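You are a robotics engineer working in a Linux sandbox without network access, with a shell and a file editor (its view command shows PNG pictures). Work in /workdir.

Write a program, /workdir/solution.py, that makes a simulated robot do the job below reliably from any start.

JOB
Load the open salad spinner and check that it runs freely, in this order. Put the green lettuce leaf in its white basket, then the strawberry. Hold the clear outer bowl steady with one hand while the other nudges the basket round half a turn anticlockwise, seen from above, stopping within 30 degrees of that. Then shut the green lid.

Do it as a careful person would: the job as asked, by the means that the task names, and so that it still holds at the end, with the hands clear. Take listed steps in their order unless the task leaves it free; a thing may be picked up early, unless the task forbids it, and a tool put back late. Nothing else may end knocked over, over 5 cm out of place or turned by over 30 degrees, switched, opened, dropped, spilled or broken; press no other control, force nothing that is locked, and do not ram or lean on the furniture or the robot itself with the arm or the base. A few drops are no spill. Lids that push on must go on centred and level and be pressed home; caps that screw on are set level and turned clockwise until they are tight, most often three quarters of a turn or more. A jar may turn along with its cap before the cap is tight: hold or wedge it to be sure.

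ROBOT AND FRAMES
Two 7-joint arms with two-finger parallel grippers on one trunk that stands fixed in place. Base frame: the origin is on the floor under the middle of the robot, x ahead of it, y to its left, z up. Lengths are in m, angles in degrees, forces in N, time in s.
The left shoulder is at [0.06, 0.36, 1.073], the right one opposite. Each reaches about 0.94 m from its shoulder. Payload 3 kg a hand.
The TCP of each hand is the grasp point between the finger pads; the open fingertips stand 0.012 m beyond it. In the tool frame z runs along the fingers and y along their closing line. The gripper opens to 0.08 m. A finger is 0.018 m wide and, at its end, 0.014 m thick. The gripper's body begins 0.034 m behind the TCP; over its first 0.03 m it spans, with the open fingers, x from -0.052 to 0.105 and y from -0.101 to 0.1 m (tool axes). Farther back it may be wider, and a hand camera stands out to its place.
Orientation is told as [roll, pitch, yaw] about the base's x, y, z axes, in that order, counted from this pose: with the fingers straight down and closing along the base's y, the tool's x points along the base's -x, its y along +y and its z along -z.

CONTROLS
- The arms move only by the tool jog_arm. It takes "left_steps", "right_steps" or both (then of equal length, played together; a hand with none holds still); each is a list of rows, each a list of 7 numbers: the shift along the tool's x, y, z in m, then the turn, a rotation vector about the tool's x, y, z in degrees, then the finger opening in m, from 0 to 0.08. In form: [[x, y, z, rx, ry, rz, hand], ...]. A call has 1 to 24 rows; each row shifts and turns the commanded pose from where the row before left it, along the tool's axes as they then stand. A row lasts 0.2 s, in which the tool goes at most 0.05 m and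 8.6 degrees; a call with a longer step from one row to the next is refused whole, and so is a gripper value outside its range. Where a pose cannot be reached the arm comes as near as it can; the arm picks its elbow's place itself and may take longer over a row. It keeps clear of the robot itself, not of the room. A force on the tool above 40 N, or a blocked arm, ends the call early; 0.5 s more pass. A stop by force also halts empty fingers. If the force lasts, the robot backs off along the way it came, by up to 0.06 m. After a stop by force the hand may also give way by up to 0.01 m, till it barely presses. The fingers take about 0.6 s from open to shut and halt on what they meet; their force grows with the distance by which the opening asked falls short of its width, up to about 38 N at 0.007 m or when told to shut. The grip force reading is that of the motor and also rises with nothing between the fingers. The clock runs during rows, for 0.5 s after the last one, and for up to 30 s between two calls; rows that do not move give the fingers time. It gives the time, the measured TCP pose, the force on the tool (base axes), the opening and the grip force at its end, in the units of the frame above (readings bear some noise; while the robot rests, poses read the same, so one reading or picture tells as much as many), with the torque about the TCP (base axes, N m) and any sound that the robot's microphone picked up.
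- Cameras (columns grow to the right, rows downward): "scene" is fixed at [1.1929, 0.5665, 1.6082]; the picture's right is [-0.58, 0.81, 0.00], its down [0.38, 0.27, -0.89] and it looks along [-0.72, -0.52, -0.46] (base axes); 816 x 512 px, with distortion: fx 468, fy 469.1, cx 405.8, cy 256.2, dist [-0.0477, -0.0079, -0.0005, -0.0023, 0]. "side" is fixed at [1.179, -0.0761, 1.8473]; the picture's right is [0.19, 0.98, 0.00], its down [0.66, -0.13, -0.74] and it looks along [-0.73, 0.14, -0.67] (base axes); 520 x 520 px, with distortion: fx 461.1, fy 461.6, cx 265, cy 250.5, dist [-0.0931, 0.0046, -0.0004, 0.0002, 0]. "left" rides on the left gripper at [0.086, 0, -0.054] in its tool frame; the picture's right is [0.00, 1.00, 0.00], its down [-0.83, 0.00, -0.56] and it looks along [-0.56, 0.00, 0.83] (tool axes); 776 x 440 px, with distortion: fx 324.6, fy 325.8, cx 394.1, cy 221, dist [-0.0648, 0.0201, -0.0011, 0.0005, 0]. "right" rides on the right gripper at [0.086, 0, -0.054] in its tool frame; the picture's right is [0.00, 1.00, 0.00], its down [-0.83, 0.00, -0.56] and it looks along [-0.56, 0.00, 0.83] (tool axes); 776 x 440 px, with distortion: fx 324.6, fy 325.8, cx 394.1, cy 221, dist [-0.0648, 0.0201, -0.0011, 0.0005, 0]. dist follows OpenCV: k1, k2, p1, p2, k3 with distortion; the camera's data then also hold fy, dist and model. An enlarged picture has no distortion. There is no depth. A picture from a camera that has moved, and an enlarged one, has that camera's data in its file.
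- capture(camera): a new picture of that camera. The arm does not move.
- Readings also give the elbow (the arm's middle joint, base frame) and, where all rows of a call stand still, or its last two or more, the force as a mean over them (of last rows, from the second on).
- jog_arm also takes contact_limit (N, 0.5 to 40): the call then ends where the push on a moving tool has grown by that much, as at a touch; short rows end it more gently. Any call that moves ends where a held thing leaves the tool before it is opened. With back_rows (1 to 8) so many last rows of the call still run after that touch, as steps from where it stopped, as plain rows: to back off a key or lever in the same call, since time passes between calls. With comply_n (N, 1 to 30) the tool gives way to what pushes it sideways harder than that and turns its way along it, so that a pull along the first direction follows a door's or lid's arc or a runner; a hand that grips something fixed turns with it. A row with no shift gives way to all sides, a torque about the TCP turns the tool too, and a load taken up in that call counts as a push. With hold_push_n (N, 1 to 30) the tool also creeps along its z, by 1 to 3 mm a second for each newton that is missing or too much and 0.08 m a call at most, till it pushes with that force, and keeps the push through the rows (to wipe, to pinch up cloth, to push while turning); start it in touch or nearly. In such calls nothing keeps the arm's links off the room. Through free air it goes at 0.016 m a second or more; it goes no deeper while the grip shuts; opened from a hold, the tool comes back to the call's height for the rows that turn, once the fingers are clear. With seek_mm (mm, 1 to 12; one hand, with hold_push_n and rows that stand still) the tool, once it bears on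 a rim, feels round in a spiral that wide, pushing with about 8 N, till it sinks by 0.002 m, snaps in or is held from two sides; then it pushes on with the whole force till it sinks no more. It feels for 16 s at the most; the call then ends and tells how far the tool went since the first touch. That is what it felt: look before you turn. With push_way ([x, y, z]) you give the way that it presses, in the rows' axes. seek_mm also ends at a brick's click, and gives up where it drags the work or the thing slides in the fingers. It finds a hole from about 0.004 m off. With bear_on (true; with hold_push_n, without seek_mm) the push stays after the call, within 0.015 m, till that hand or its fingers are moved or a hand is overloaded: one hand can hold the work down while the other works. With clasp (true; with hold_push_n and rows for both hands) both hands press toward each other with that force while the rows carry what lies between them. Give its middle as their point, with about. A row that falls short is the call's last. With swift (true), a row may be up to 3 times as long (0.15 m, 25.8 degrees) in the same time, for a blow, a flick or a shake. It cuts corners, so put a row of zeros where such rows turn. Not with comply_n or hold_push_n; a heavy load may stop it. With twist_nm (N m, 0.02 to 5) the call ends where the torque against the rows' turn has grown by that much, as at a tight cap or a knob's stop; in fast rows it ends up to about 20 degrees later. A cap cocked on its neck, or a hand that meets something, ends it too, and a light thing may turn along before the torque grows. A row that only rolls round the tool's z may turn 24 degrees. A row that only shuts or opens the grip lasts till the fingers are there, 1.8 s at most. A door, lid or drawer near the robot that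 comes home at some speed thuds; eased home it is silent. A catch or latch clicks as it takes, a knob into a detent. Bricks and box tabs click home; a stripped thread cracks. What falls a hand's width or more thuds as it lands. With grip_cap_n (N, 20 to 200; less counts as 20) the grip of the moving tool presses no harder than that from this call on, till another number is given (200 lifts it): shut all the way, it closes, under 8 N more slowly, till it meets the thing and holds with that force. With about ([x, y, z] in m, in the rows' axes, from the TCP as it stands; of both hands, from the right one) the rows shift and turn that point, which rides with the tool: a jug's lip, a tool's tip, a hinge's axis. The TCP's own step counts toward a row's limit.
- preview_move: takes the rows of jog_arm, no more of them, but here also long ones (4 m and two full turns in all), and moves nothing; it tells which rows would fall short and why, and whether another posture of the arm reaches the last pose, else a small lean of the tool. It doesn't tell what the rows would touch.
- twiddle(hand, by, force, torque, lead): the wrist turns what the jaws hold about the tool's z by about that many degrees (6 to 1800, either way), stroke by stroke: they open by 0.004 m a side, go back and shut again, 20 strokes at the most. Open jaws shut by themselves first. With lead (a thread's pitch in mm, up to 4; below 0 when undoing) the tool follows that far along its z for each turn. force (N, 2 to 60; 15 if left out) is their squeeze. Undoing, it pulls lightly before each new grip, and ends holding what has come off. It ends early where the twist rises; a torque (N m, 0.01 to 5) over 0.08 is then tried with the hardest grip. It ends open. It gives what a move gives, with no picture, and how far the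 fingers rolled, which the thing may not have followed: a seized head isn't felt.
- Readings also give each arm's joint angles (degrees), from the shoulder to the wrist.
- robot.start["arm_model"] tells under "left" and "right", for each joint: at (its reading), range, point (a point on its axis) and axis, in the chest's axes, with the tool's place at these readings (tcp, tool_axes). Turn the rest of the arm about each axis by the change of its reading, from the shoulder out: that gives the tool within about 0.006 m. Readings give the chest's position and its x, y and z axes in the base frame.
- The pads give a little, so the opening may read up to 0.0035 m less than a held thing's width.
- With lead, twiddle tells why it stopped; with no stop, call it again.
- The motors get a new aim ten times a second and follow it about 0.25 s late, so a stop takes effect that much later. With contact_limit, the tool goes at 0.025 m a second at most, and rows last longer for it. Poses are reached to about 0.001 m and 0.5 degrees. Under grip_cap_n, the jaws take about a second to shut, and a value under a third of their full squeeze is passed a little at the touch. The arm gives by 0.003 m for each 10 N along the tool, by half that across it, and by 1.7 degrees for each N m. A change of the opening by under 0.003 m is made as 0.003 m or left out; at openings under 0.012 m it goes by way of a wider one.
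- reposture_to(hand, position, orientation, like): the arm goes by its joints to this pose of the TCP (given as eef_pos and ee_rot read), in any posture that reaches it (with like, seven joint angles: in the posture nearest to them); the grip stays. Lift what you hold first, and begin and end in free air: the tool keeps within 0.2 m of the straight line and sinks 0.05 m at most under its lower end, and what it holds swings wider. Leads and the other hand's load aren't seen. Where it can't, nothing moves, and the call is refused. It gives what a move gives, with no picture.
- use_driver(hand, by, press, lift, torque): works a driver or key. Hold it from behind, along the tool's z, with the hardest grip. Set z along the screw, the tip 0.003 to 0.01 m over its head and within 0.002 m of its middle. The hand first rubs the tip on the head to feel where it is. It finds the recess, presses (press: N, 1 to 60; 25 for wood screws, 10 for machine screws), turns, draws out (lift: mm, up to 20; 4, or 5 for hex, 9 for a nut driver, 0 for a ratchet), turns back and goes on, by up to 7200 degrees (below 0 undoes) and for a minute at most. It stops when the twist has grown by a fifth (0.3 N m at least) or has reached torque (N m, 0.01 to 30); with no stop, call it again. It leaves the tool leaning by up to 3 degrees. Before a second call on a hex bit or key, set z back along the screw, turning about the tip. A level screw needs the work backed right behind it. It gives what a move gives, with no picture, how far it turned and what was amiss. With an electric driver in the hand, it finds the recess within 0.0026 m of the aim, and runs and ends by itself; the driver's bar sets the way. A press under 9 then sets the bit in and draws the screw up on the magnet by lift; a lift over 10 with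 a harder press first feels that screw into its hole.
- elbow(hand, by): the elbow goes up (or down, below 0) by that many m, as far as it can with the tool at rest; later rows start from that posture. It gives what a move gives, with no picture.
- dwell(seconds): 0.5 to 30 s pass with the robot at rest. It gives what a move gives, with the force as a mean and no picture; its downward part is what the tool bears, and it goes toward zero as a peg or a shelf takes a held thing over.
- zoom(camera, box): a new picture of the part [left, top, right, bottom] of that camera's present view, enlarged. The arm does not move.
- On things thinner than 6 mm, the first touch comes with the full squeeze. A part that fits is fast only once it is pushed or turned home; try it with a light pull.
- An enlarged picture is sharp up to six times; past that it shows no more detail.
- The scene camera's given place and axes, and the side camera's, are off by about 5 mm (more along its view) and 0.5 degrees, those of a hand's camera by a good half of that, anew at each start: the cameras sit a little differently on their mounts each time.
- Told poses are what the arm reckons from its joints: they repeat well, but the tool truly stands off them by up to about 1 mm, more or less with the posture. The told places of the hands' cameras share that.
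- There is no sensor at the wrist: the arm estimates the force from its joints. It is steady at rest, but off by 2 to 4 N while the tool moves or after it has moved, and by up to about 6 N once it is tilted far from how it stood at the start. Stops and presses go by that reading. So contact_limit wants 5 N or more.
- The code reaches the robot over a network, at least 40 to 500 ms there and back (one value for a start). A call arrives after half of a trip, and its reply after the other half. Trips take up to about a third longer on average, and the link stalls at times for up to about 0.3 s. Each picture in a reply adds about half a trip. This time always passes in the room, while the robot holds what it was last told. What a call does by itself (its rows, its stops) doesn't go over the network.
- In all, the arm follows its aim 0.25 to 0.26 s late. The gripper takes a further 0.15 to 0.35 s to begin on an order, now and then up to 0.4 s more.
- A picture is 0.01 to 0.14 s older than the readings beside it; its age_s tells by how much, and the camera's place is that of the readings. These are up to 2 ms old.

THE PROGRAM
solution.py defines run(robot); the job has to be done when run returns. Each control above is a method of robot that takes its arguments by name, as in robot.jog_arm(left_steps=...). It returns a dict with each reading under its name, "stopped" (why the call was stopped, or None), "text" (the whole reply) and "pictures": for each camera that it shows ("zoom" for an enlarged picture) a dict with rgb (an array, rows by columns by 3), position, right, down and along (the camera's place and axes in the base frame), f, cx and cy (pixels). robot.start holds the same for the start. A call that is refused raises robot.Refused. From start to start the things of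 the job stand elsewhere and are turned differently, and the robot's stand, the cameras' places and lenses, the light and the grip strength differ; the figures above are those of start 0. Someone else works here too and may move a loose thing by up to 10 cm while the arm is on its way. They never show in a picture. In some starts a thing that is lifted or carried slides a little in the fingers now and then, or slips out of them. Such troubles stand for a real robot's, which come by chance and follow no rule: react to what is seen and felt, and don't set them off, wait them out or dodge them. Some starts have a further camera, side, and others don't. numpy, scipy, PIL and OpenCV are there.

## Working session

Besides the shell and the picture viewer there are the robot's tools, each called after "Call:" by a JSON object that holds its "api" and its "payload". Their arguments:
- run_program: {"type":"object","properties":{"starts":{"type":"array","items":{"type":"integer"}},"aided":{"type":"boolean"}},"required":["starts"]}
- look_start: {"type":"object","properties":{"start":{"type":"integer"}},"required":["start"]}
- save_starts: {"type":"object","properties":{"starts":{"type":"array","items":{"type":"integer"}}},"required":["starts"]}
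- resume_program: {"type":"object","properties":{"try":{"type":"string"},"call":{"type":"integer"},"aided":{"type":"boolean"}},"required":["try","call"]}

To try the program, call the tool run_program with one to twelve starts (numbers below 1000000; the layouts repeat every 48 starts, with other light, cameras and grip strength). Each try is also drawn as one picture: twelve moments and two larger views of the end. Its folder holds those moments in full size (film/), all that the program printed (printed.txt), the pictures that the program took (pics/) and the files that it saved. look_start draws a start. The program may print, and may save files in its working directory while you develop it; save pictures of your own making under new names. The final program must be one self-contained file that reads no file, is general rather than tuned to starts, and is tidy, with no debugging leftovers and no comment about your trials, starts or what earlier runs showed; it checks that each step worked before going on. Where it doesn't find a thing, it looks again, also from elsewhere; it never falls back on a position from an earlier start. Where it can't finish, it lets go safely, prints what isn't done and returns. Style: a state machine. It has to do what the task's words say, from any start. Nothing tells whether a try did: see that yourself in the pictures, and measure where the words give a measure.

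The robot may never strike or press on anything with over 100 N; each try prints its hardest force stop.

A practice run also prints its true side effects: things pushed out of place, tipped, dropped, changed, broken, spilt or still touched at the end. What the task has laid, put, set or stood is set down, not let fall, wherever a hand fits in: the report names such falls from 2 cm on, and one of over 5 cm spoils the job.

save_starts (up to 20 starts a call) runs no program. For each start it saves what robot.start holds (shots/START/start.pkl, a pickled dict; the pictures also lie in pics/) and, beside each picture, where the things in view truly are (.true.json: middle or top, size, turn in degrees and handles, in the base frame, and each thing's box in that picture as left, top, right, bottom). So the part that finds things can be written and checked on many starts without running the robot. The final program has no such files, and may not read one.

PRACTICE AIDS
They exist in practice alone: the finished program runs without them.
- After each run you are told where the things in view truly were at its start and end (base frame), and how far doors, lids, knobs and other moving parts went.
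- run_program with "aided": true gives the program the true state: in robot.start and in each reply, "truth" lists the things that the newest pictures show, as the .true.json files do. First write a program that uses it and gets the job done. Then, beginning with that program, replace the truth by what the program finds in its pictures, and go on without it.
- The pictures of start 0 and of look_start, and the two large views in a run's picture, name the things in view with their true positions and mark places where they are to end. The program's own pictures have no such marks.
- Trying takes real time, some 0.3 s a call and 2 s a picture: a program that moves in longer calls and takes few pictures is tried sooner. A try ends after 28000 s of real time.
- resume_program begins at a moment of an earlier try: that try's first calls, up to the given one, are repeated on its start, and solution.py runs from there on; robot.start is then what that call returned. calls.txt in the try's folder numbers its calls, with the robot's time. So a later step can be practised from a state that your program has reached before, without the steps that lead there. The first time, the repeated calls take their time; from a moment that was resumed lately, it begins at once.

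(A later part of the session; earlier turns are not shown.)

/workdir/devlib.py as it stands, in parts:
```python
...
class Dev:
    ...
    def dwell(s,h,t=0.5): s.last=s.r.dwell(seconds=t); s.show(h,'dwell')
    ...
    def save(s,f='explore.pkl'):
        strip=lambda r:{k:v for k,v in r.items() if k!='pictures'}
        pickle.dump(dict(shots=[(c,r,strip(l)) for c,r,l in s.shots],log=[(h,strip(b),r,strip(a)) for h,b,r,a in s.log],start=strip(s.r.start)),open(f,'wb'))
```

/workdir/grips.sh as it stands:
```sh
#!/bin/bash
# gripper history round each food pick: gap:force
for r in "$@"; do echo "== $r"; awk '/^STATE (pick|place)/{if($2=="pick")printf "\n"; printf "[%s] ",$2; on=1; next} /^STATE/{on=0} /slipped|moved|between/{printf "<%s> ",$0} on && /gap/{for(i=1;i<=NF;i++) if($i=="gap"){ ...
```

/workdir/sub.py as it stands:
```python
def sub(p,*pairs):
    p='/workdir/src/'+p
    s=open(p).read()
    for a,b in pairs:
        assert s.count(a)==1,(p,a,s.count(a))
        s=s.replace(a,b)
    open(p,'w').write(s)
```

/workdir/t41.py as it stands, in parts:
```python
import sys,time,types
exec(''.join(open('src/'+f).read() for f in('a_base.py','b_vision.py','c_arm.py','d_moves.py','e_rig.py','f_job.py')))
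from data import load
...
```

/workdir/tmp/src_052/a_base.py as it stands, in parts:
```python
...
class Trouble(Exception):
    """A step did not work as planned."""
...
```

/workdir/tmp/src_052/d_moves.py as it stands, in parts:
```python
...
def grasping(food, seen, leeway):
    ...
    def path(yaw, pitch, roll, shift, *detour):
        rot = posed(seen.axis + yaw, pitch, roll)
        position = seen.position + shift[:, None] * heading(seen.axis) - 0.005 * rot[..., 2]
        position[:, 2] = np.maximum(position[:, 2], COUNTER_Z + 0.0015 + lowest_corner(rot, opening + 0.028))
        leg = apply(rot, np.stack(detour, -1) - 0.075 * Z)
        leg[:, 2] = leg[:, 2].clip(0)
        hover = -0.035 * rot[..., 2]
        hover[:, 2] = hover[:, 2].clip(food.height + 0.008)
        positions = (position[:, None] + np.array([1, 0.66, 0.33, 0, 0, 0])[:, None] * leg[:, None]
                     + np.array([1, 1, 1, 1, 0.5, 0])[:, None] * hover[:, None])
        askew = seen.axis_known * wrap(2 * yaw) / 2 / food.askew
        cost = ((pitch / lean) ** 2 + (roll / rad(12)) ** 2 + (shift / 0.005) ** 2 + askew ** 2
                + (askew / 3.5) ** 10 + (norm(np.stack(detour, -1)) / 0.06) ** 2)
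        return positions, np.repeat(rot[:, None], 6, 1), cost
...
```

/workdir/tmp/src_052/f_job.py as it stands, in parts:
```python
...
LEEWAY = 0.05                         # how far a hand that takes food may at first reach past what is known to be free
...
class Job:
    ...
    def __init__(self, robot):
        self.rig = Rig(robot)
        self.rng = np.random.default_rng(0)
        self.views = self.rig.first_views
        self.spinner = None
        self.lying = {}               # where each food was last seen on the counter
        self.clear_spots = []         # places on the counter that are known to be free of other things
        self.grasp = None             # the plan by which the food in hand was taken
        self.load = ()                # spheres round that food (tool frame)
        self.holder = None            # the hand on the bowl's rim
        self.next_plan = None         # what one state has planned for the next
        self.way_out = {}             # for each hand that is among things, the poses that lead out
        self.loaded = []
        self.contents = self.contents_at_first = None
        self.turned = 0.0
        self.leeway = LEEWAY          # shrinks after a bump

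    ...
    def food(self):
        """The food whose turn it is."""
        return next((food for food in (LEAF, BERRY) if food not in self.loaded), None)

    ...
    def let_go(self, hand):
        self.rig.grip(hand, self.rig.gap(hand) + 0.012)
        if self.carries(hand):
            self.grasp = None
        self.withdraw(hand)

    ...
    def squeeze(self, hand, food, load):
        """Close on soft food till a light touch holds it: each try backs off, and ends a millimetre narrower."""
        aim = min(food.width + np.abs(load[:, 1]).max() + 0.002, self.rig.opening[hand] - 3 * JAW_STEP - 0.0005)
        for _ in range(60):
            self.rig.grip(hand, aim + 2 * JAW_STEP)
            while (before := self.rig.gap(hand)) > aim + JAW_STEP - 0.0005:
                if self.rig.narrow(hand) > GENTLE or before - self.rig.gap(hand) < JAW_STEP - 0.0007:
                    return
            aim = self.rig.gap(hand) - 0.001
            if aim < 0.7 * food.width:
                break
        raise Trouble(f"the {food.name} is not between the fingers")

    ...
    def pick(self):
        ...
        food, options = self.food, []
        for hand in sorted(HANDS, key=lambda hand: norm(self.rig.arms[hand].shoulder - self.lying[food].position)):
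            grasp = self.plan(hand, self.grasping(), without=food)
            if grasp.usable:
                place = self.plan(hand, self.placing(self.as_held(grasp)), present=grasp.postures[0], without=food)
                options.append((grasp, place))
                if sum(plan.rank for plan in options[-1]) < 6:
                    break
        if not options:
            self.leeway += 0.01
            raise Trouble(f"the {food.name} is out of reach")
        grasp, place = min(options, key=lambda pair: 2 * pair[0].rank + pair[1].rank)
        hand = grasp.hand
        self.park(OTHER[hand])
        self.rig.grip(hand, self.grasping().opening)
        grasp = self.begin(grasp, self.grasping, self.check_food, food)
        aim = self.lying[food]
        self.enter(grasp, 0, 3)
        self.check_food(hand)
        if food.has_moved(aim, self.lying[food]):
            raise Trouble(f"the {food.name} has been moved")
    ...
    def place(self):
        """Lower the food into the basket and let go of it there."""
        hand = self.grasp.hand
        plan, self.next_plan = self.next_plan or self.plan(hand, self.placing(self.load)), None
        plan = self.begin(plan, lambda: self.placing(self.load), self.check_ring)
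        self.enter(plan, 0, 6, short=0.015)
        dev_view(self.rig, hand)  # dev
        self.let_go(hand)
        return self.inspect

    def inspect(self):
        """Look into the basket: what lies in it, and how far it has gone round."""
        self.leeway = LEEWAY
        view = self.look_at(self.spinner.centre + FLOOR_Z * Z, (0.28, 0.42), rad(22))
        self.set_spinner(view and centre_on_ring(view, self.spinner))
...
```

View /workdir/tmp/s510.png

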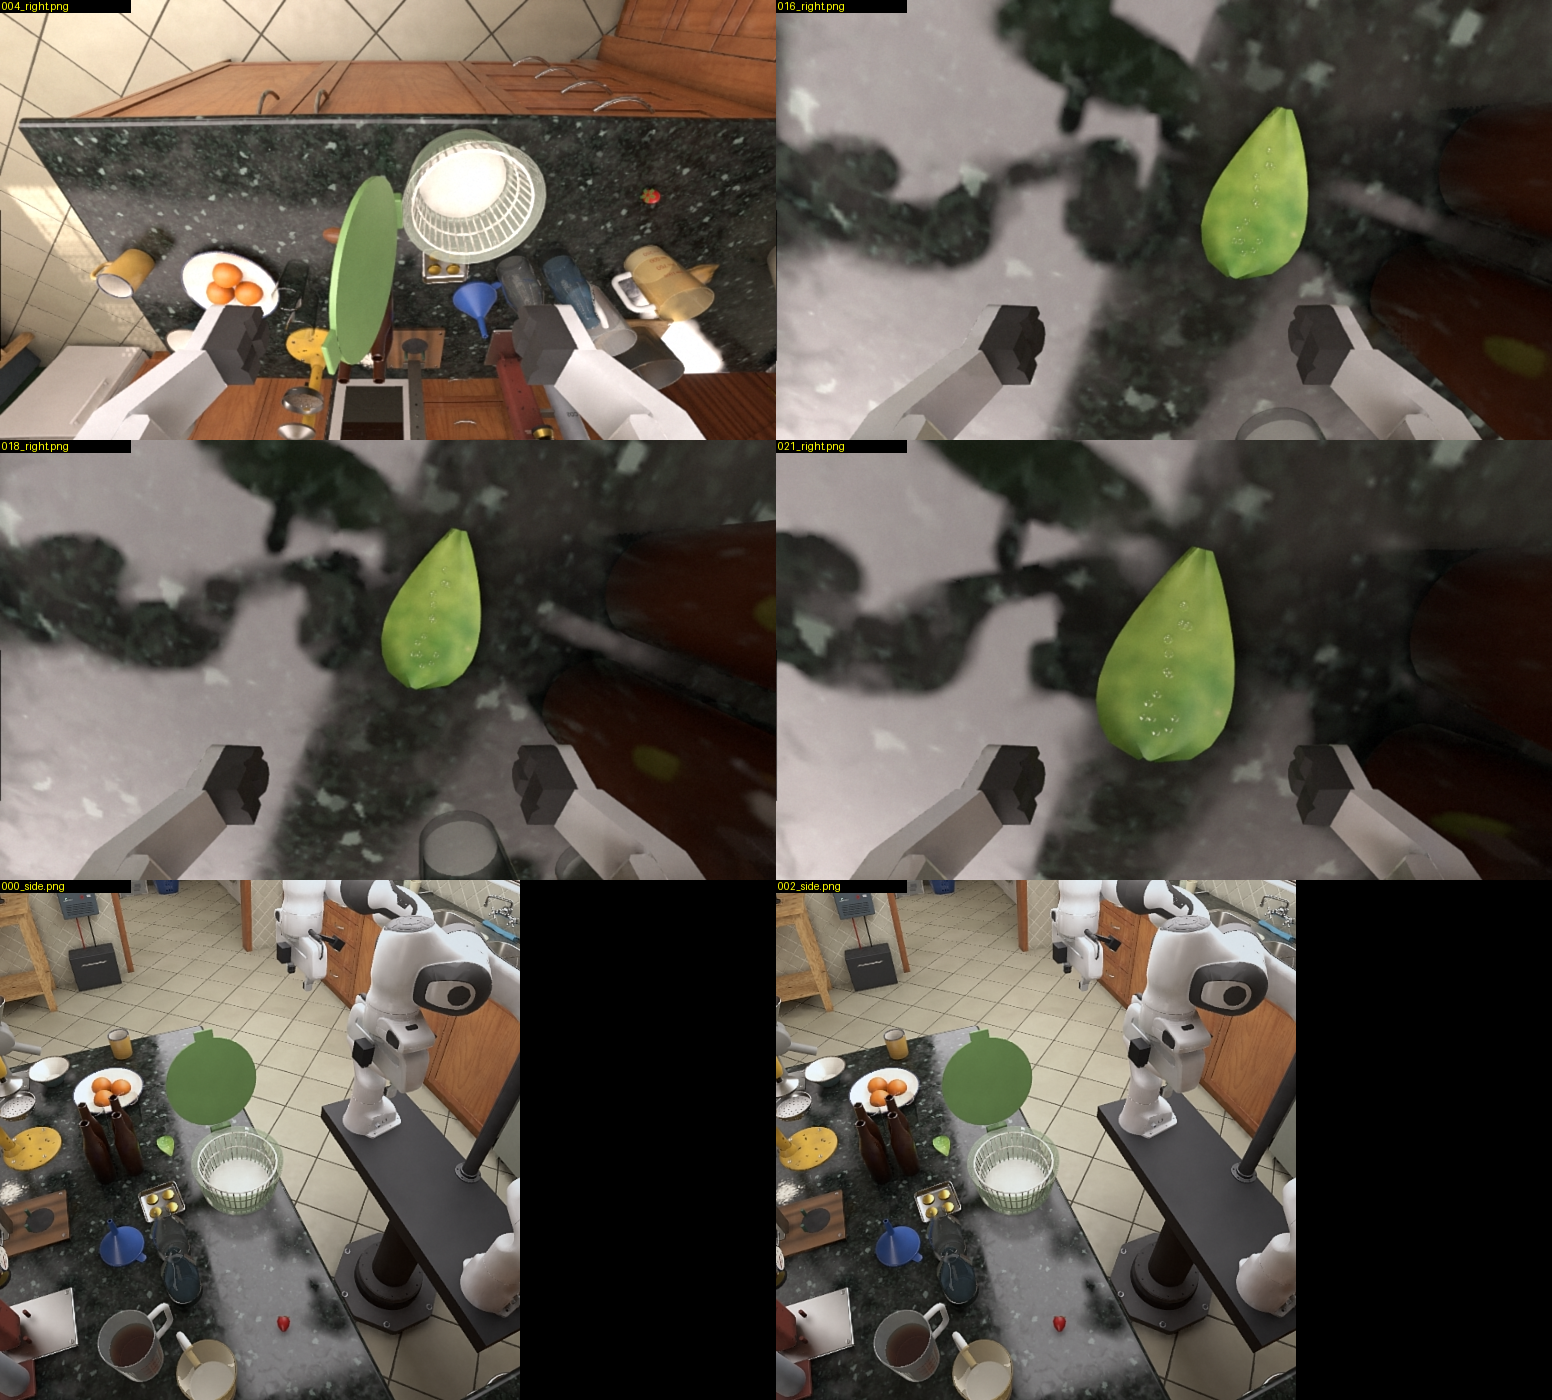

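```bash
cd /workdir; for k in 487 496 501; do echo $k; ls runs/053_start$k/pics/*.png | xargs -n1 basename | tr '\n' ' '; echo; awk '{printf "%s:%s ", $1,substr($4,1,3)}' runs/053_start$k/calls.txt | cut -c1-1500; echo; done; grep -l -i "slipped" runs/0[3-5]*/printed.txt | tr '\n' ' '; echo; ls runs | wc -l; head -30 exp5.py; head -30 exp4.py
```

```text
487
000_left.png 000_right.png 000_scene.png 000_side.png 008_right.png 011_right.png 066_right.png 067_scene.png 068_side.png 069_left.png 070_right.png 074_right.png 077_right.png 108_right.png 115_right.png 125_left.png 127_left.png 129_left.png 167_left.png 175_left.png 182_left.png 222_left.png 229_left.png 239_scene.png 240_side.png 241_left.png 242_right.png 244_left.png 
1:rep 2:rep 3:jog 4:rep 5:rep 6:cap 7:jog 8:cap 9:jog 10:jog 11:jog 12:jog 13:jog 14:jog 15:jog 16:jog 17:jog 18:jog 19:jog 20:jog 21:jog 22:jog 23:jog 24:jog 25:jog 26:jog 27:jog 28:jog 29:jog 30:jog 31:jog 32:jog 33:jog 34:jog 35:jog 36:jog 37:jog 38:jog 39:dwe 40:dwe 41:dwe 42:dwe 43:jog 44:jog 45:jog 46:dwe 47:dwe 48:dwe 49:dwe 50:jog 51:rep 52:rep 53:cap 54:cap 55:cap 56:cap 57:cap 58:jog 59:rep 60:cap 61:jog 62:cap 63:jog 64:jog 65:jog 66:jog 67:jog 68:jog 69:jog 70:jog 71:jog 72:jog 73:dwe 74:dwe 75:dwe 76:dwe 77:jog 78:jog 79:jog 80:dwe 81:dwe 82:dwe 83:dwe 84:jog 85:rep 86:rep 87:rep 88:cap 89:jog 90:jog 91:jog 92:rep 93:cap 94:rep 95:rep 96:rep 97:jog 98:rep 99:rep 100:rep 101:cap 102:rep 103:cap 104:jog 105:cap 106:jog 107:jog 108:jog 109:jog 110:jog 111:jog 112:jog 113:jog 114:jog 115:jog 116:jog 117:jog 118:jog 119:jog 120:jog 121:jog 122:jog 123:jog 124:jog 125:dwe 126:dwe 127:dwe 128:dwe 129:jog 130:jog 131:jog 132:dwe 133:dwe 134:dwe 135:dwe 136:jog 137:rep 138:rep 139:cap 140:jog 141:jog 142:jog 143:rep 144:rep 145:cap 146:rep 147:jog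 148:rep 149:rep 150:rep 151:cap 152:jog 153:jog 154:jog 155:rep 156:rep 157:rep 158:jog 159:jog 160:jog 161:jog 162:jog 163:jog 164:jog 165:jog 166:jog 167:jog 168:jog 169:jog 170:jog 171:jog 172:jog 173:jog 174:jog 175:jog 176:jog 177:jog 178:jog 179:jog 180:rep 181:rep 182:rep 183:jog 184:jog 185:rep 186:cap 187:jog 188:rep 189:rep 190:rep 191:rep 192:cap 193:jog 194:jog 195:jog 196:jog 197:jog 198:jog 199:jog 200:jog 201:cap 

496
000_left.png 000_right.png 000_scene.png 000_side.png 008_right.png 011_right.png 042_right.png 049_right.png 057_left.png 060_left.png 062_left.png 065_left.png 111_left.png 112_scene.png 113_side.png 114_left.png 115_right.png 119_left.png 122_left.png 128_left.png 131_left.png 133_left.png 135_left.png 177_left.png 184_left.png 189_left.png 226_left.png 231_left.png 242_scene.png 243_side.png 244_left.png 245_right.png 248_left.png 
1:rep 2:rep 3:jog 4:rep 5:rep 6:cap 7:jog 8:cap 9:jog 10:jog 11:jog 12:jog 13:jog 14:jog 15:jog 16:jog 17:jog 18:jog 19:dwe 20:dwe 21:dwe 22:dwe 23:jog 24:jog 25:jog 26:dwe 27:dwe 28:dwe 29:dwe 30:jog 31:rep 32:rep 33:cap 34:jog 35:jog 36:jog 37:rep 38:cap 39:rep 40:rep 41:jog 42:rep 43:rep 44:cap 45:rep 46:cap 47:rep 48:cap 49:jog 50:cap 51:jog 52:jog 53:jog 54:jog 55:jog 56:jog 57:jog 58:jog 59:jog 60:jog 61:jog 62:jog 63:jog 64:jog 65:jog 66:jog 67:jog 68:jog 69:jog 70:jog 71:jog 72:jog 73:jog 74:jog 75:dwe 76:dwe 77:dwe 78:dwe 79:jog 80:jog 81:jog 82:dwe 83:dwe 84:dwe 85:dwe 86:jog 87:rep 88:cap 89:cap 90:cap 91:cap 92:cap 93:rep 94:rep 95:cap 96:rep 97:rep 98:cap 99:rep 100:jog 101:rep 102:rep 103:cap 104:rep 105:cap 106:rep 107:cap 108:jog 109:cap 110:jog 111:jog 112:jog 113:jog 114:jog 115:jog 116:jog 117:jog 118:jog 119:jog 120:jog 121:jog 122:jog 123:jog 124:jog 125:jog 126:jog 127:jog 128:jog 129:jog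 130:jog 131:jog 132:dwe 133:dwe 134:dwe 135:dwe 136:jog 137:jog 138:jog 139:dwe 140:dwe 141:dwe 142:dwe 143:jog 144:rep 145:rep 146:cap 147:jog 148:jog 149:jog 150:rep 151:rep 152:cap 153:rep 154:jog 155:rep 156:cap 157:jog 158:jog 159:jog 160:rep 161:rep 162:jog 163:jog 164:jog 165:jog 166:jog 167:jog 168:jog 169:jog 170:jog 171:jog 172:jog 173:jog 174:jog 175:jog 176:jog 177:jog 178:jog 179:jog 180:jog 181:jog 182:jog 183:jog 184:rep 185:rep 186:jog 187:jog 188:rep 189:cap 190:jog 191:rep 192:rep 193:cap 194:jog 195:jog 196:jog 197:jog 198:jog 199:jog 200:jog 201:jog 

501
000_left.png 000_right.png 000_scene.png 000_side.png 009_right.png 012_right.png 071_right.png 078_right.png 093_left.png 096_left.png 126_left.png 127_scene.png 128_side.png 129_left.png 130_right.png 134_left.png 136_left.png 176_left.png 177_scene.png 178_side.png 179_left.png 180_right.png 186_left.png 188_left.png 225_left.png 231_left.png 240_right.png 279_right.png 286_left.png 296_scene.png 297_side.png 298_left.png 299_right.png 301_left.png 
1:rep 2:rep 3:rep 4:jog 5:rep 6:rep 7:cap 8:jog 9:cap 10:jog 11:jog 12:jog 13:jog 14:jog 15:jog 16:jog 17:jog 18:jog 19:jog 20:jog 21:jog 22:jog 23:jog 24:jog 25:jog 26:jog 27:jog 28:jog 29:jog 30:jog 31:jog 32:jog 33:jog 34:jog 35:dwe 36:dwe 37:dwe 38:dwe 39:jog 40:jog 41:jog 42:dwe 43:dwe 44:dwe 45:dwe 46:jog 47:jog 48:jog 49:dwe 50:dwe 51:dwe 52:dwe 53:jog 54:rep 55:rep 56:cap 57:jog 58:jog 59:jog 60:rep 61:cap 62:rep 63:rep 64:rep 65:jog 66:rep 67:rep 68:rep 69:rep 70:rep 71:rep 72:rep 73:cap 74:jog 75:cap 76:jog 77:jog 78:jog 79:jog 80:jog 81:jog 82:jog 83:jog 84:jog 85:jog 86:jog 87:jog 88:jog 89:dwe 90:dwe 91:dwe 92:dwe 93:jog 94:jog 95:jog 96:dwe 97:dwe 98:dwe 99:dwe 100:jog 101:cap 102:cap 103:cap 104:cap 105:cap 106:jog 107:rep 108:cap 109:jog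 110:cap 111:jog 112:jog 113:jog 114:jog 115:jog 116:jog 117:jog 118:jog 119:jog 120:jog 121:jog 122:jog 123:jog 124:jog 125:jog 126:jog 127:jog 128:jog 129:jog 130:jog 131:jog 132:jog 133:dwe 134:dwe 135:dwe 136:dwe 137:jog 138:jog 139:jog 140:dwe 141:dwe 142:dwe 143:dwe 144:jog 145:rep 146:cap 147:cap 148:cap 149:cap 150:cap 151:jog 152:rep 153:rep 154:rep 155:cap 156:jog 157:cap 158:jog 159:jog 160:jog 161:jog 162:jog 163:jog 164:jog 165:jog 166:jog 167:jog 168:jog 169:jog 170:jog 171:jog 172:jog 173:jog 174:dwe 175:dwe 176:dwe 177:dwe 178:jog 179:jog 180:jog 181:dwe 182:dwe 183:dwe 184:dwe 185:jog 186:rep 187:rep 188:rep 189:rep 190:rep 191:cap 192:jog 193:jog 194:jog 195:rep 196:cap 197:rep 198:rep 199:rep 200:jog 201:rep 

runs/032_start1/printed.txt runs/032_start2/printed.txt runs/036_start13/printed.txt runs/039_start8/printed.txt runs/040_start10/printed.txt runs/043_start53/printed.txt runs/043_start66/printed.txt runs/048_start30/printed.txt runs/050_start30/printed.txt runs/051_start78/printed.txt runs/052_start40/printed.txt runs/053_start487/printed.txt runs/053_start496/printed.txt runs/053_start501/printed.txt 
131
import numpy as np
def run(robot):
    st = dict(t=robot.start['time_s'])
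    def grip(o, n=3):
        r = robot.jog_arm(**{H + '_steps': [[0.0] * 6 + [o / 1000]] * n}, grip_cap_n=20)
        st['g'], st['f'], st['dt'], st['t'] = r[H + '_finger_gap'] * 1000, r[H + '_grasp_force'], r['time_s'] - st['t'], r['time_s']
        return '%.1f:%.1f%s' % (st['g'], st['f'], '!' if r['stopped'] else '')
    out = []; aim = W
    for k in range(N):
        grip(aim + 6); grip(st['g'] - 2.6); g = st['g']
        out.append('%.1f>' % (g - 3) + grip(g - 2.6))
        if st['f'] > 8 or '!' in out[-1]: break
        aim = st['g'] - 1
    print(*out); grip(60)
import numpy as np
def run(robot):
    st = dict(t=robot.start['time_s'])
    def grip(o, n=3):
        r = robot.jog_arm(**{H + '_steps': [[0.0] * 6 + [o / 1000]] * n}, grip_cap_n=20)
        st['g'], st['f'], st['dt'], st['t'] = r[H + '_finger_gap'] * 1000, r[H + '_grasp_force'], r['time_s'] - st['t'], r['time_s']
        return '%.1f:%.1f(%.1f)%s' % (st['g'], st['f'], st['dt'], '!' if r['stopped'] else '')
    for a in FREE:
        grip(52); grip(45); g = st['g']; print('free ask', a, '%.1f >' % g, grip(g - a), grip(g - a))
    for a, s, n in PLAN:
        out = []
        for _ in range(n):
            grip(W + 6 - s + 1); grip(W + 3 - s); g = st['g']
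            out.append('%.1f>' % g + grip(g - a))
            if st['f'] > 8 or '!' in out[-1]: print('ask', a, 'short', s, *out); grip(45); return
        print('ask', a, 'short', s, *out)
    grip(45)
```

```bash
cd /workdir; ./grips.sh $(grep -l -i "slipped" runs/04[0-7]*/printed.txt runs/05[01]*/printed.txt | xargs -n1 dirname) | cut -c1-520
```

```text
== runs/040_start10

[pick] 43.2:0.5 48.1:0.0 45.1:0.2 42.6:1.2 47.5:0.1 44.5:0.2 42.1:2.7 42.1:2.2 [place] r42.1:2.1 r42.1:2.2 r42.1:2.1 42.1:2.2 
[pick] 32.4:1.1 37.4:0.0 34.3:0.0 31.9:2.0 36.9:0.0 33.9:0.1 31.6:2.3 30.9:0.1 30.9:0.0 <pick: the strawberry has slipped out> 
[pick] 30.1:1.0 35.1:0.0 32.1:0.0 29.5:1.3 34.7:0.0 31.6:0.0 29.3:1.9 34.2:0.1 31.2:0.0 29.0:3.2 29.0:3.1 [place] r29.0:3.4 r29.0:3.2 r29.0:2.9 r29.0:3.2 r29.0:2.8 r29.0:3.2 r29.0:3.2 29.0:2.8 40.9:0.0 40.9:0.1 
== runs/043_start53

[pick] 43.3:0.7 48.3:0.0 45.2:0.1 42.8:1.6 42.8:1.8 [place] r42.8:1.9 r42.8:1.7 42.8:1.9 
[pick] 29.1:0.6 34.0:0.1 31.2:0.0 28.5:1.8 33.4:0.0 30.6:0.2 28.1:1.8 33.1:0.1 30.0:0.0 27.7:4.0 27.2:0.1(thud) 27.2:0.1 <pick: the strawberry has slipped out> 
[pick] 29.3:1.0 34.4:0.0 31.4:0.0 28.7:1.9 33.6:0.0 30.8:0.0 28.3:2.9 28.3:3.0 [place] r28.3:3.3 r28.3:3.5 28.3:2.9 40.3:0.0 40.3:0.0 
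== runs/043_start66

[pick] <pick: the lettuce leaf has been moved> 
[pick] 47.2:0.3 44.1:0.1 49.1:0.0 46.0:0.0 43.3:0.5 48.4:0.2 45.2:0.0 42.5:1.3 42.5:1.2 [place] r42.5:0.8 r42.5:1.3 42.5:0.9 
[pick] 30.0:0.6 34.7:0.0 32.0:0.1 29.3:0.8 34.3:0.1 31.6:0.0 29.3:0.9 34.3:0.1 31.2:0.0 28.9:1.6 33.9:0.0 30.8:0.1 25.0:13.0 28.1:0.0 <pick: the strawberry has slipped out> 
[pick] 26.5:0.9 31.6:0.1 28.5:0.0 26.1:0.7 31.2:0.0 28.1:0.0 26.1:1.7 26.1:2.4 [place] r26.1:1.5 r26.1:1.7 r26.1:1.6 r26.1:1.9 26.1:1.2 37.8:0.1 37.8:0.0 
== runs/050_start30

[pick] <pick: the lettuce leaf has slipped out> 
[pick] 
[pick] 
[pick] <pick: the lettuce leaf has slipped out> 
[pick] <pick: the lettuce leaf has slipped out> 
[pick] <pick: the lettuce leaf has slipped out> 
[pick] 
[pick] <pick: the lettuce leaf has slipped out> 
[pick] 
[pick] 
[pick] <pick: the lettuce leaf has slipped out> 
[pick] <pick: the lettuce leaf has slipped out> 
== runs/051_start78

[pick] 
[pick] <pick: the lettuce leaf has slipped out> 
[pick] 41.8:0.8 46.8:0.1 43.7:0.1 41.2:1.0 46.2:0.1 43.1:0.0 40.9:1.9 40.9:1.0 [place] r40.9:1.2 r40.6:0.9 r40.6:1.6 r40.6:1.2 40.6:0.9 
[pick] 29.1:0.7 34.1:0.1 31.3:0.0 28.8:1.2 33.8:0.1 30.7:0.0 28.5:1.3 28.5:2.0 [place] r28.5:1.7 r28.5:1.8 28.2:1.0 40.3:0.1 40.3:0.1 
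```

```bash
cd /workdir; python - <<'E'
from PIL import Image, ImageDraw
fs=['487/011_right','487/066_right','487/067_scene','496/065_left','496/111_left','496/112_scene','501/096_left','501/126_left','501/127_scene','501/136_left','501/176_left','501/177_scene']
W,H=620,360
sheet=Image.new('RGB',(W*3,H*4))
for i,f in enumerate(fs):
    k,n=f.split('/')
    im=Image.open(f'runs/053_start{k}/pics/{n}.png').convert('RGB').resize((W,H)); d=ImageDraw.Draw(im); d.rectangle([0,0,130,12],fill='black'); d.text((2,0),f,fill='yellow')
    sheet.paste(im,(W*(i%3),H*(i//3)))
sheet.save('tmp/slips.png')
E
```

```text
(no output)
```

View /workdir/tmp/slips.png

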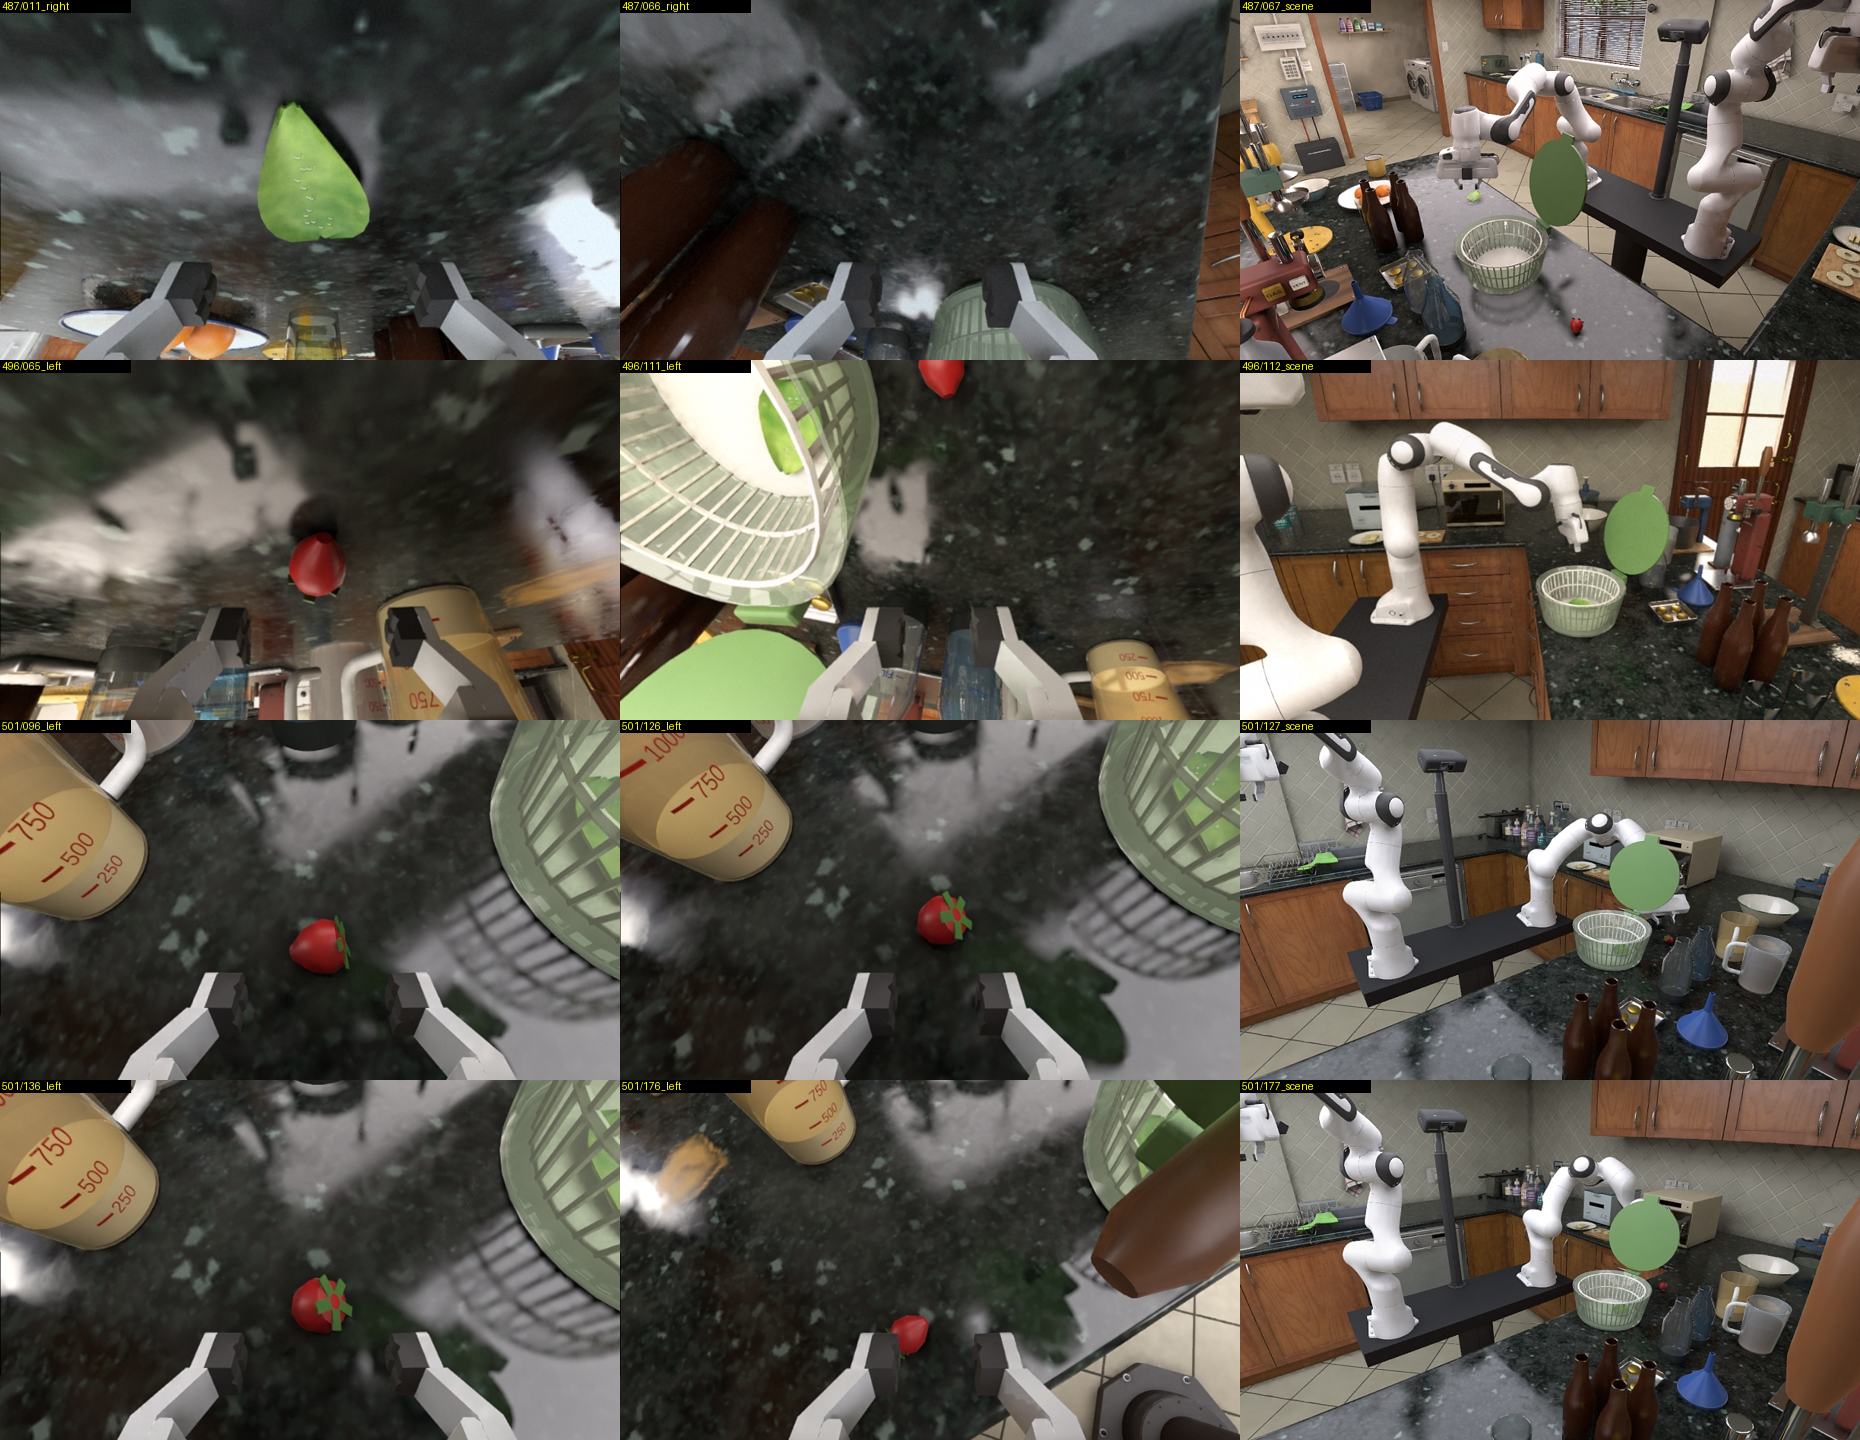

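```bash
cd /workdir; cat > solution.py <<'E'
import numpy as np
def run(robot):
    for hand in ("left", "right"):
        if robot.start[hand + "_eef_pos"][2] < 1.1:
            f = [robot.dwell(seconds=0.5)[hand + "_grasp_force"] for _ in range(8)]
            print(hand, robot.start[hand + "_eef_pos"], robot.start[hand + "_ee_rot"], "gap", robot.start[hand + "_finger_gap"], "force", robot.start[hand + "_grasp_force"], f, np.mean(f))
            r = robot.capture(camera=hand)
            print([(t["name"], t["centre"], t["yaw"], t["tilt"]) for t in r["truth"] if t["name"] in ("strawberry", "lettuce leaf")])
E
```

```text
(no output)
```

Call:
{"api": "resume_program", "payload": {"try": "053_start496", "call": 86, "aided": true}}

```text
start 496: the program ran to its end; ended at 160 s after 9 calls; force stops 0; side effects: strawberry is still touched; picture: runs/056_start496/film.png
truly, at the start (base frame, m): lettuce leaf middle [0.56, -0.193, 0.904], turned 109.0 degrees; salad spinner basket top [0.625, 0.033, 0.916], turned -71.0 degrees; strawberry middle [0.754, 0.445, 0.914], turned -116.0 degrees; salad spinner middle [0.632, 0.035, 0.964], turned -71.0 degrees; salad spinner basket middle [0.625, 0.033, 0.947], turned to -0.0 degrees (shut 0.0, open 360.0); salad spinner lid middle [0.788, 0.09, 1.158], turned to 105.0 degrees (shut 0.0, open 105.0)
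truly, at the end (base frame, m): lettuce leaf middle [0.642, 0.066, 0.92], turned 65.0 degrees; salad spinner basket top [0.625, 0.033, 0.916], turned -71.0 degrees; strawberry middle [0.716, 0.45, 1.021], turned -116.0 degrees; salad spinner middle [0.632, 0.035, 0.964], turned -71.0 degrees; salad spinner basket middle [0.625, 0.033, 0.947], turned to -0.0 degrees (shut 0.0, open 360.0); salad spinner lid middle [0.788, 0.09, 1.158], turned to 105.0 degrees (shut 0.0, open 105.0); cream jug middle [0.909, 0.486, 0.975], turned -70.0 degrees; soda carafe middle [0.9, 0.28, 0.995], turned -90.0 degrees; cutlery top drawer middle [0.719, 0.34, 0.767], slid to 0.0 (shut 0.0, open 0.38); ginger beer jug middle [1.008, 0.387, 0.975], turned -150.0 degrees; soda carafe middle [0.9, 0.17, 0.995], turned -90.0 degrees; enamel basin middle [0.82, 0.85, 0.943], turned 90.0 degrees; cutlery second drawer middle [0.717, 0.34, 0.598], slid to 0.0 (shut 0.0, open 0.38)
truly, parts that move: salad spinner basket turns from 0 (shut) to 360 (open) degrees: -0 at the start, -0 to -0 on the way, -0 at the end; salad spinner lid turns from 0 (shut) to 105 (open) degrees: 105 at the start, 105 to 105 on the way, 105 at the end; basin cupboard left door turns from 0 (shut) to 102 (open) degrees: 0 at the start, 0 to 0 on the way, 0 at the end; cutlery top drawer slides from 0 (shut) to 380 (open) mm: 0 at the start, 0 to 0 on the way, 0 at the end; cutlery second drawer slides from 0 (shut) to 380 (open) mm: 0 at the start, 0 to 0 on the way, 0 at the end
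left [0.7154, 0.4489, 1.0251] [4.2, -21.9, -18.5] gap 0.0291 force 2.6 [1.6, 1.7, 2.0, 1.5, 1.4, 1.6, 1.4, 1.9] 1.6375
[('lettuce leaf', [0.642, 0.066, 0.92], 65.0, 0), ('strawberry', [0.716, 0.45, 1.021], -116.0, 0)]
```

Call:
{"api": "resume_program", "payload": {"try": "053_start487", "call": 50, "aided": true}}

```text
start 487: the program ran to its end; ended at 85 s after 9 calls; force stops 0; side effects: leaf is still touched; picture: runs/057_start487/film.png
truly, at the start (base frame, m): lettuce leaf middle [0.683, -0.415, 0.904], turned -78.0 degrees; salad spinner basket top [0.807, 0.116, 0.916], turned 83.0 degrees; strawberry middle [0.793, 0.397, 0.914], turned 125.0 degrees; salad spinner middle [0.8, 0.117, 0.964], turned 83.0 degrees; salad spinner basket middle [0.807, 0.116, 0.947], turned to 0.0 degrees (shut 0.0, open 360.0); salad spinner lid middle [0.636, 0.139, 1.158], turned to 105.0 degrees (shut 0.0, open 105.0)
truly, at the end (base frame, m): lettuce leaf middle [0.651, -0.417, 1.01], turned -78.0 degrees; salad spinner basket top [0.807, 0.116, 0.916], turned 83.0 degrees; strawberry middle [0.793, 0.397, 0.914], turned 125.0 degrees; salad spinner middle [0.8, 0.117, 0.964], turned 83.0 degrees; salad spinner basket middle [0.807, 0.116, 0.947], turned to 0.0 degrees (shut 0.0, open 360.0); salad spinner lid middle [0.636, 0.139, 1.158], turned to 105.0 degrees (shut 0.0, open 105.0); tumbler middle [0.92, -0.4, 0.953], turned 90.0 degrees; plain brew bottle middle [0.95, -0.27, 1.014], turned -90.0 degrees; orange half middle [0.937, -0.58, 0.923], turned 90.0 degrees; plain brew bottle middle [0.95, -0.195, 1.014], turned -90.0 degrees; dinner plate middle [0.98, -0.58, 0.912], turned 90.0 degrees; tumbler middle [1.03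, -0.39, 0.953], turned 90.0 degrees; orange half middle [1.002, -0.542, 0.923], turned 90.0 degrees; plain brew bottle middle [1.035, -0.27, 1.014], turned -90.0 degrees; orange half middle [1.002, -0.618, 0.923], turned 90.0 degrees; plain brew bottle middle [1.035, -0.195, 1.014], turned -90.0 degrees
truly, parts that move: salad spinner basket turns from 0 (shut) to 360 (open) degrees: 0 at the start, 0 to 0 on the way, 0 at the end; salad spinner lid turns from 0 (shut) to 105 (open) degrees: 105 at the start, 105 to 105 on the way, 105 at the end; food dehydrator heat dial turns from 0 (shut) to 180 (open) degrees: 0 at the start, 0 to 0 on the way, 0 at the end; salad spinner crank turns from 0 (shut) to 360 (open) degrees: -0 at the start, -0 to -0 on the way, -0 at the end
right [0.6645, -0.414, 1.0208] [0.0, -16.0, 3.5] gap 0.0421 force 2.4 [1.5, 2.0, 2.0, 1.8, 1.9, 2.6, 1.8, 1.5] 1.8875
[('lettuce leaf', [0.651, -0.417, 1.01], -78.0, 0), ('strawberry', [0.793, 0.397, 0.914], 125.0, 0)]
```

```bash
cd /workdir; cp tmp/final_052.py solution.py; ls runs | tail -3; ls runs/05[56]*/pics
```

```text
054_start510
056_start496
057_start487
120_left.json
120_left.png
```

```bash
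cd /workdir; python - <<'E'
from sub import sub
sub('d_moves.py',("(shift / 0.005) ** 2","(shift / 0.002) ** 2"))
sub('f_job.py',
("if aim < 0.7 * food.width:","if aim < 0.8 * food.width:"),
("""        if not options:
            self.leeway += 0.01
            raise Trouble(f"the {food.name} is out of reach")
""","""        if not options:
            print(f"pick: the {food.name} seems out of reach")
            self.leeway += 0.005
            return self.seek
"""),
("""        self.let_go(hand)
        return self.inspect

    def inspect(self):
        \"\"\"Look into the basket: what lies in it, and how far it has gone round.\"\"\"
        self.leeway = LEEWAY
""","""        self.let_go(hand)
        self.leeway = LEEWAY
        return self.inspect

    def inspect(self):
        \"\"\"Look into the basket: what lies in it, and how far it has gone round.\"\"\"
"""),
("# shrinks after a bump","# shrinks after a bump, and grows while the food is out of reach"),
)
E
python build.py
```

```text
1590 lines
```

Call:
{"api": "run_program", "payload": {"starts": [493,510,541,558,589,606,549,597,552,534], "aided": true}}

```text
start 493: the program ran to its end; ended at 396 s after 215 calls; force stops 0; side effects: none; picture: runs/058_start493/film.png
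truly, at the start (base frame, m): lettuce leaf middle [0.805, -0.265, 0.904], turned 96.0 degrees; salad spinner basket top [0.781, -0.065, 0.916], turned -177.0 degrees; strawberry middle [0.683, 0.195, 0.914], turned 88.0 degrees; salad spinner middle [0.781, -0.072, 0.964], turned -177.0 degrees; salad spinner basket middle [0.781, -0.065, 0.947], turned to -0.0 degrees (shut 0.0, open 360.0); salad spinner lid middle [0.791, -0.238, 1.158], turned to 105.0 degrees (shut 0.0, open 105.0); salad spinner crank middle [0.793, -0.273, 1.103], turned to -0.0 degrees (shut 0.0, open 360.0)
truly, at the end (base frame, m): strawberry middle [0.779, -0.03, 0.93], turned 65.0 degrees; salad spinner middle [0.781, -0.074, 0.964], turned -178.0 degrees; salad spinner basket middle [0.78, -0.066, 0.947], turned to 180.1 degrees (shut 0.0, open 360.0); salad spinner lid middle [0.78, -0.064, 1.029], turned to -0.0 degrees (shut 0.0, open 105.0); food dehydrator heat dial middle [0.16, 0.816, 1.137], turned to 0.0 degrees (shut 0.0, open 180.0)
truly, parts that move: salad spinner basket turns from 0 (shut) to 360 (open) degrees: -0 at the start, -0 to 180.3 on the way, 180.3 at the end; salad spinner lid turns from 0 (shut) to 105 (open) degrees: 105 at the start, -0 to 105 on the way, -0 at the end; salad spinner crank turns from 0 (shut) to 360 (open) degrees: -0 at the start, -0.1 to -0 on the way, -0.1 at the end; soda maker locking bolt slides from 0 (shut) to 22 (open) mm: 0 at the start, 0 to 0 on the way, 0 at the end; cutlery top drawer slides from 0 (shut) to 380 (open) mm: 0 at the start, 0 to 0 on the way, 0 at the end; cutlery second drawer slides from 0 (shut) to 380 (open) mm: 0 at the start, 0 to 0 on the way, 0 at the end; salad spinner basket turns from 0 (shut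) to 360 (open) degrees: 0 at the start, 0 to 180.3 on the way, 180.3 at the end; salad spinner basket turns from 0 (shut) to 360 (open) degrees: 0 at the start, 0 to 180.2 on the way, 180.1 at the end
TE retire 387.6
       389.7 left repost at [0.2383 0.6136 1.4675] off [ 0.6 -0.4  0.3] F [ 0.4 -0.7  1.2] gap 0.0000/0.0000 6.3 N 
       392.2 right repost at [ 0.6771 -0.4079  1.3953] off [ 0.3  1.2 -0.1] F [-1.7 -1.2  0. ] gap 0.0622/0.0622 0.0 N 
       394.6 right repost at [ 0.467  -0.5968  1.4495] off [ 1.2  0.3 -0.1] F [-1.3  0.   0.5] gap 0.0622/0.0622 0.2 N 
       396.3 right repost at [ 0.238  -0.6137  1.4674] off [0.3 0.1 0.3] F [ 0.9  0.7 -1. ] gap 0.0622/0.0622 0.1 N 
The job is done.
                                                                                                                                                                                                                                                                                                                                                                                                                                                                                                                                                                                                                                                                                                                                                                                                                                                                                                                                                                                                                                                                                                                                                                                                                                                                                                                                                                                                                                                                                                                                                                                                                                                                                                                                                            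                                                                                                                                                                                                                
STATES survey pick place inspect pick place inspect hold nudge inspect shut check_lid retire

start 510: the program ran to its end; ended at 388 s after 216 calls; force stops 0; side effects: none; picture: runs/058_start510/film.png
truly, at the start (base frame, m): lettuce leaf middle [0.79, -0.352, 0.904], turned -174.0 degrees; salad spinner basket top [0.626, -0.126, 0.916], turned -177.0 degrees; strawberry middle [0.661, 0.288, 0.914], turned 158.0 degrees; salad spinner middle [0.626, -0.133, 0.964], turned -177.0 degrees; salad spinner basket middle [0.626, -0.126, 0.947], turned to 0.0 degrees (shut 0.0, open 360.0); salad spinner lid middle [0.634, -0.298, 1.158], turned to 105.0 degrees (shut 0.0, open 105.0); salad spinner crank middle [0.636, -0.334, 1.103], turned to 0.0 degrees (shut 0.0, open 360.0)
truly, at the end (base frame, m): lettuce leaf middle [0.625, -0.081, 0.92], turned 111.0 degrees; salad spinner middle [0.628, -0.13, 0.964], turned -178.0 degrees; salad spinner basket middle [0.627, -0.122, 0.947], turned to 180.3 degrees (shut 0.0, open 360.0); salad spinner lid middle [0.627, -0.12, 1.029], turned to -0.0 degrees (shut 0.0, open 105.0); food dehydrator heat dial middle [0.16, 0.816, 1.137], turned to 0.0 degrees (shut 0.0, open 180.0)
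truly, parts that move: salad spinner basket turns from 0 (shut) to 360 (open) degrees: 0 at the start, 0 to 0 on the way, -0 at the end; salad spinner lid turns from 0 (shut) to 105 (open) degrees: 105 at the start, 0 to 105 on the way, -0 at the end; salad spinner crank turns from 0 (shut) to 360 (open) degrees: 0 at the start, -0.1 to 0 on the way, -0.1 at the end; soda maker vent button slides from 0 (shut) to 3 (open) mm: -0 at the start, -0 to -0 on the way, -0 at the end; bottle capper ram slides from -2 (shut) to 54 (open) mm: -0 at the start, -0 to -0 on the way, -0 at the end; salad spinner basket turns from 0 (shut) to 360 (open) degrees: -0 at the start, -0.8 to 180 on the way, 180 at the end; salad spinner basket turns from 0 (shut) to 360 (open) degrees: 179.7 at the start, 179.7 to 179.7 on the way, 179.7 at the end; salad spinner basket turns from 0 (shut) to 360 (open) degrees: 180.1 at the start, 180.1 to 180.1 on the way, 180.1 at the end
507 -0.1172  1.311 ] off [-0.3 -0.2  0.6] F [ 2.  -0.1 -1.2] gap 0.0620/0.0619 0.1 N 
    lid angle 0.0
STATE retire 382.3
       383.4 left repost at [0.2376 0.6138 1.4665] off [ 0.2 -0.2 -0.5] F [ 0.5  0.  -0.7] gap 0.0148/0.0147 0.0 N 
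       385.9 right repost at [ 0.5259 -0.4986  1.4049] off [ 0.  -0.6 -0.3] F [ 0.5  0.1 -0.2] gap 0.0620/0.0619 0.0 N 
       388.2 right repost at [ 0.2377 -0.6136  1.4668] off [-0.3  0.2 -0.2] F [ 0.6 -0.1  0.4] gap 0.0620/0.0619 0.0 N 
The job is done.
                                                                                                                                                                                                                                                                                                                                                                                                                                                                                                                                                                                                                                                                                                                                                                                                                                                                                                                                                                                                                                                                                                                                                                                                                                                                                                                                                                                                                                                                                                                                                                                                                                                                                                                                                                                                                                                                                                                                                                            
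STATES survey pick seek pick place inspect pick place inspect hold nudge inspect shut check_lid retire

start 541: the program ran to its end; ended at 406 s after 227 calls; force stops 0; side effects: none; picture: runs/058_start541/film.png
truly, at the start (base frame, m): lettuce leaf middle [0.805, -0.265, 0.904], turned 96.0 degrees; salad spinner basket top [0.781, -0.065, 0.916], turned -177.0 degrees; strawberry middle [0.683, 0.195, 0.914], turned 88.0 degrees; salad spinner middle [0.781, -0.072, 0.964], turned -177.0 degrees; salad spinner basket middle [0.781, -0.065, 0.947], turned to -0.0 degrees (shut 0.0, open 360.0); salad spinner lid middle [0.791, -0.238, 1.158], turned to 105.0 degrees (shut 0.0, open 105.0)
truly, at the end (base frame, m): salad spinner basket top [0.778, -0.065, 0.916], turned 4.0 degrees; strawberry middle [0.785, -0.031, 0.93], turned 67.0 degrees; salad spinner middle [0.778, -0.073, 0.964], turned -178.0 degrees; salad spinner basket middle [0.778, -0.065, 0.947], turned to 182.1 degrees (shut 0.0, open 360.0); salad spinner lid middle [0.778, -0.063, 1.029], turned to -0.0 degrees (shut 0.0, open 105.0); food dehydrator heat dial middle [0.16, 0.816, 1.137], turned to 0.0 degrees (shut 0.0, open 180.0)
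truly, parts that move: salad spinner basket turns from 0 (shut) to 360 (open) degrees: -0 at the start, -0 to -0 on the way, -0 at the end; salad spinner lid turns from 0 (shut) to 105 (open) degrees: 105 at the start, -0 to 105 on the way, -0 at the end; food dehydrator heat dial turns from 0 (shut) to 180 (open) degrees: 0 at the start, 0 to 0 on the way, 0 at the end; salad spinner crank turns from 0 (shut) to 360 (open) degrees: -0 at the start, -0 to 0.2 on the way, 0 at the end; cutlery top drawer slides from 0 (shut) to 380 (open) mm: 0 at the start, 0 to 0 on the way, 0 at the end; cutlery second drawer slides from 0 (shut) to 380 (open) mm: 0 at the start, 0 to 0 on the way, 0 at the end; soda maker locking bolt slides from 0 (shut) to 22 (open) mm: 0 at the start, 0 to 0 on the way, 0 at the end; salad spinner basket turns from 0 (shut) to 360 (open) degrees: -0 at the start, -0 to 182.2 on the way, 182.2 at the end
 [ 0.7301 -0.0712  1.3234] off [ 0.2  0.8 -0.6] F [ 0.4 -1.2  0.1] gap 0.0626/0.0625 0.1 N 
    lid angle 0.0
STATE retire 399.1
       401.3 right repost at [ 0.6664 -0.3899  1.4047] off [-0.5  0.1  0.1] F [ 0.9  0.4 -0.3] gap 0.0626/0.0625 0.0 N 
       403.2 right repost at [ 0.4656 -0.5806  1.4525] off [-1.1  1.2 -0.6] F [ 0.5  0.2 -0.9] gap 0.0626/0.0625 0.0 N 
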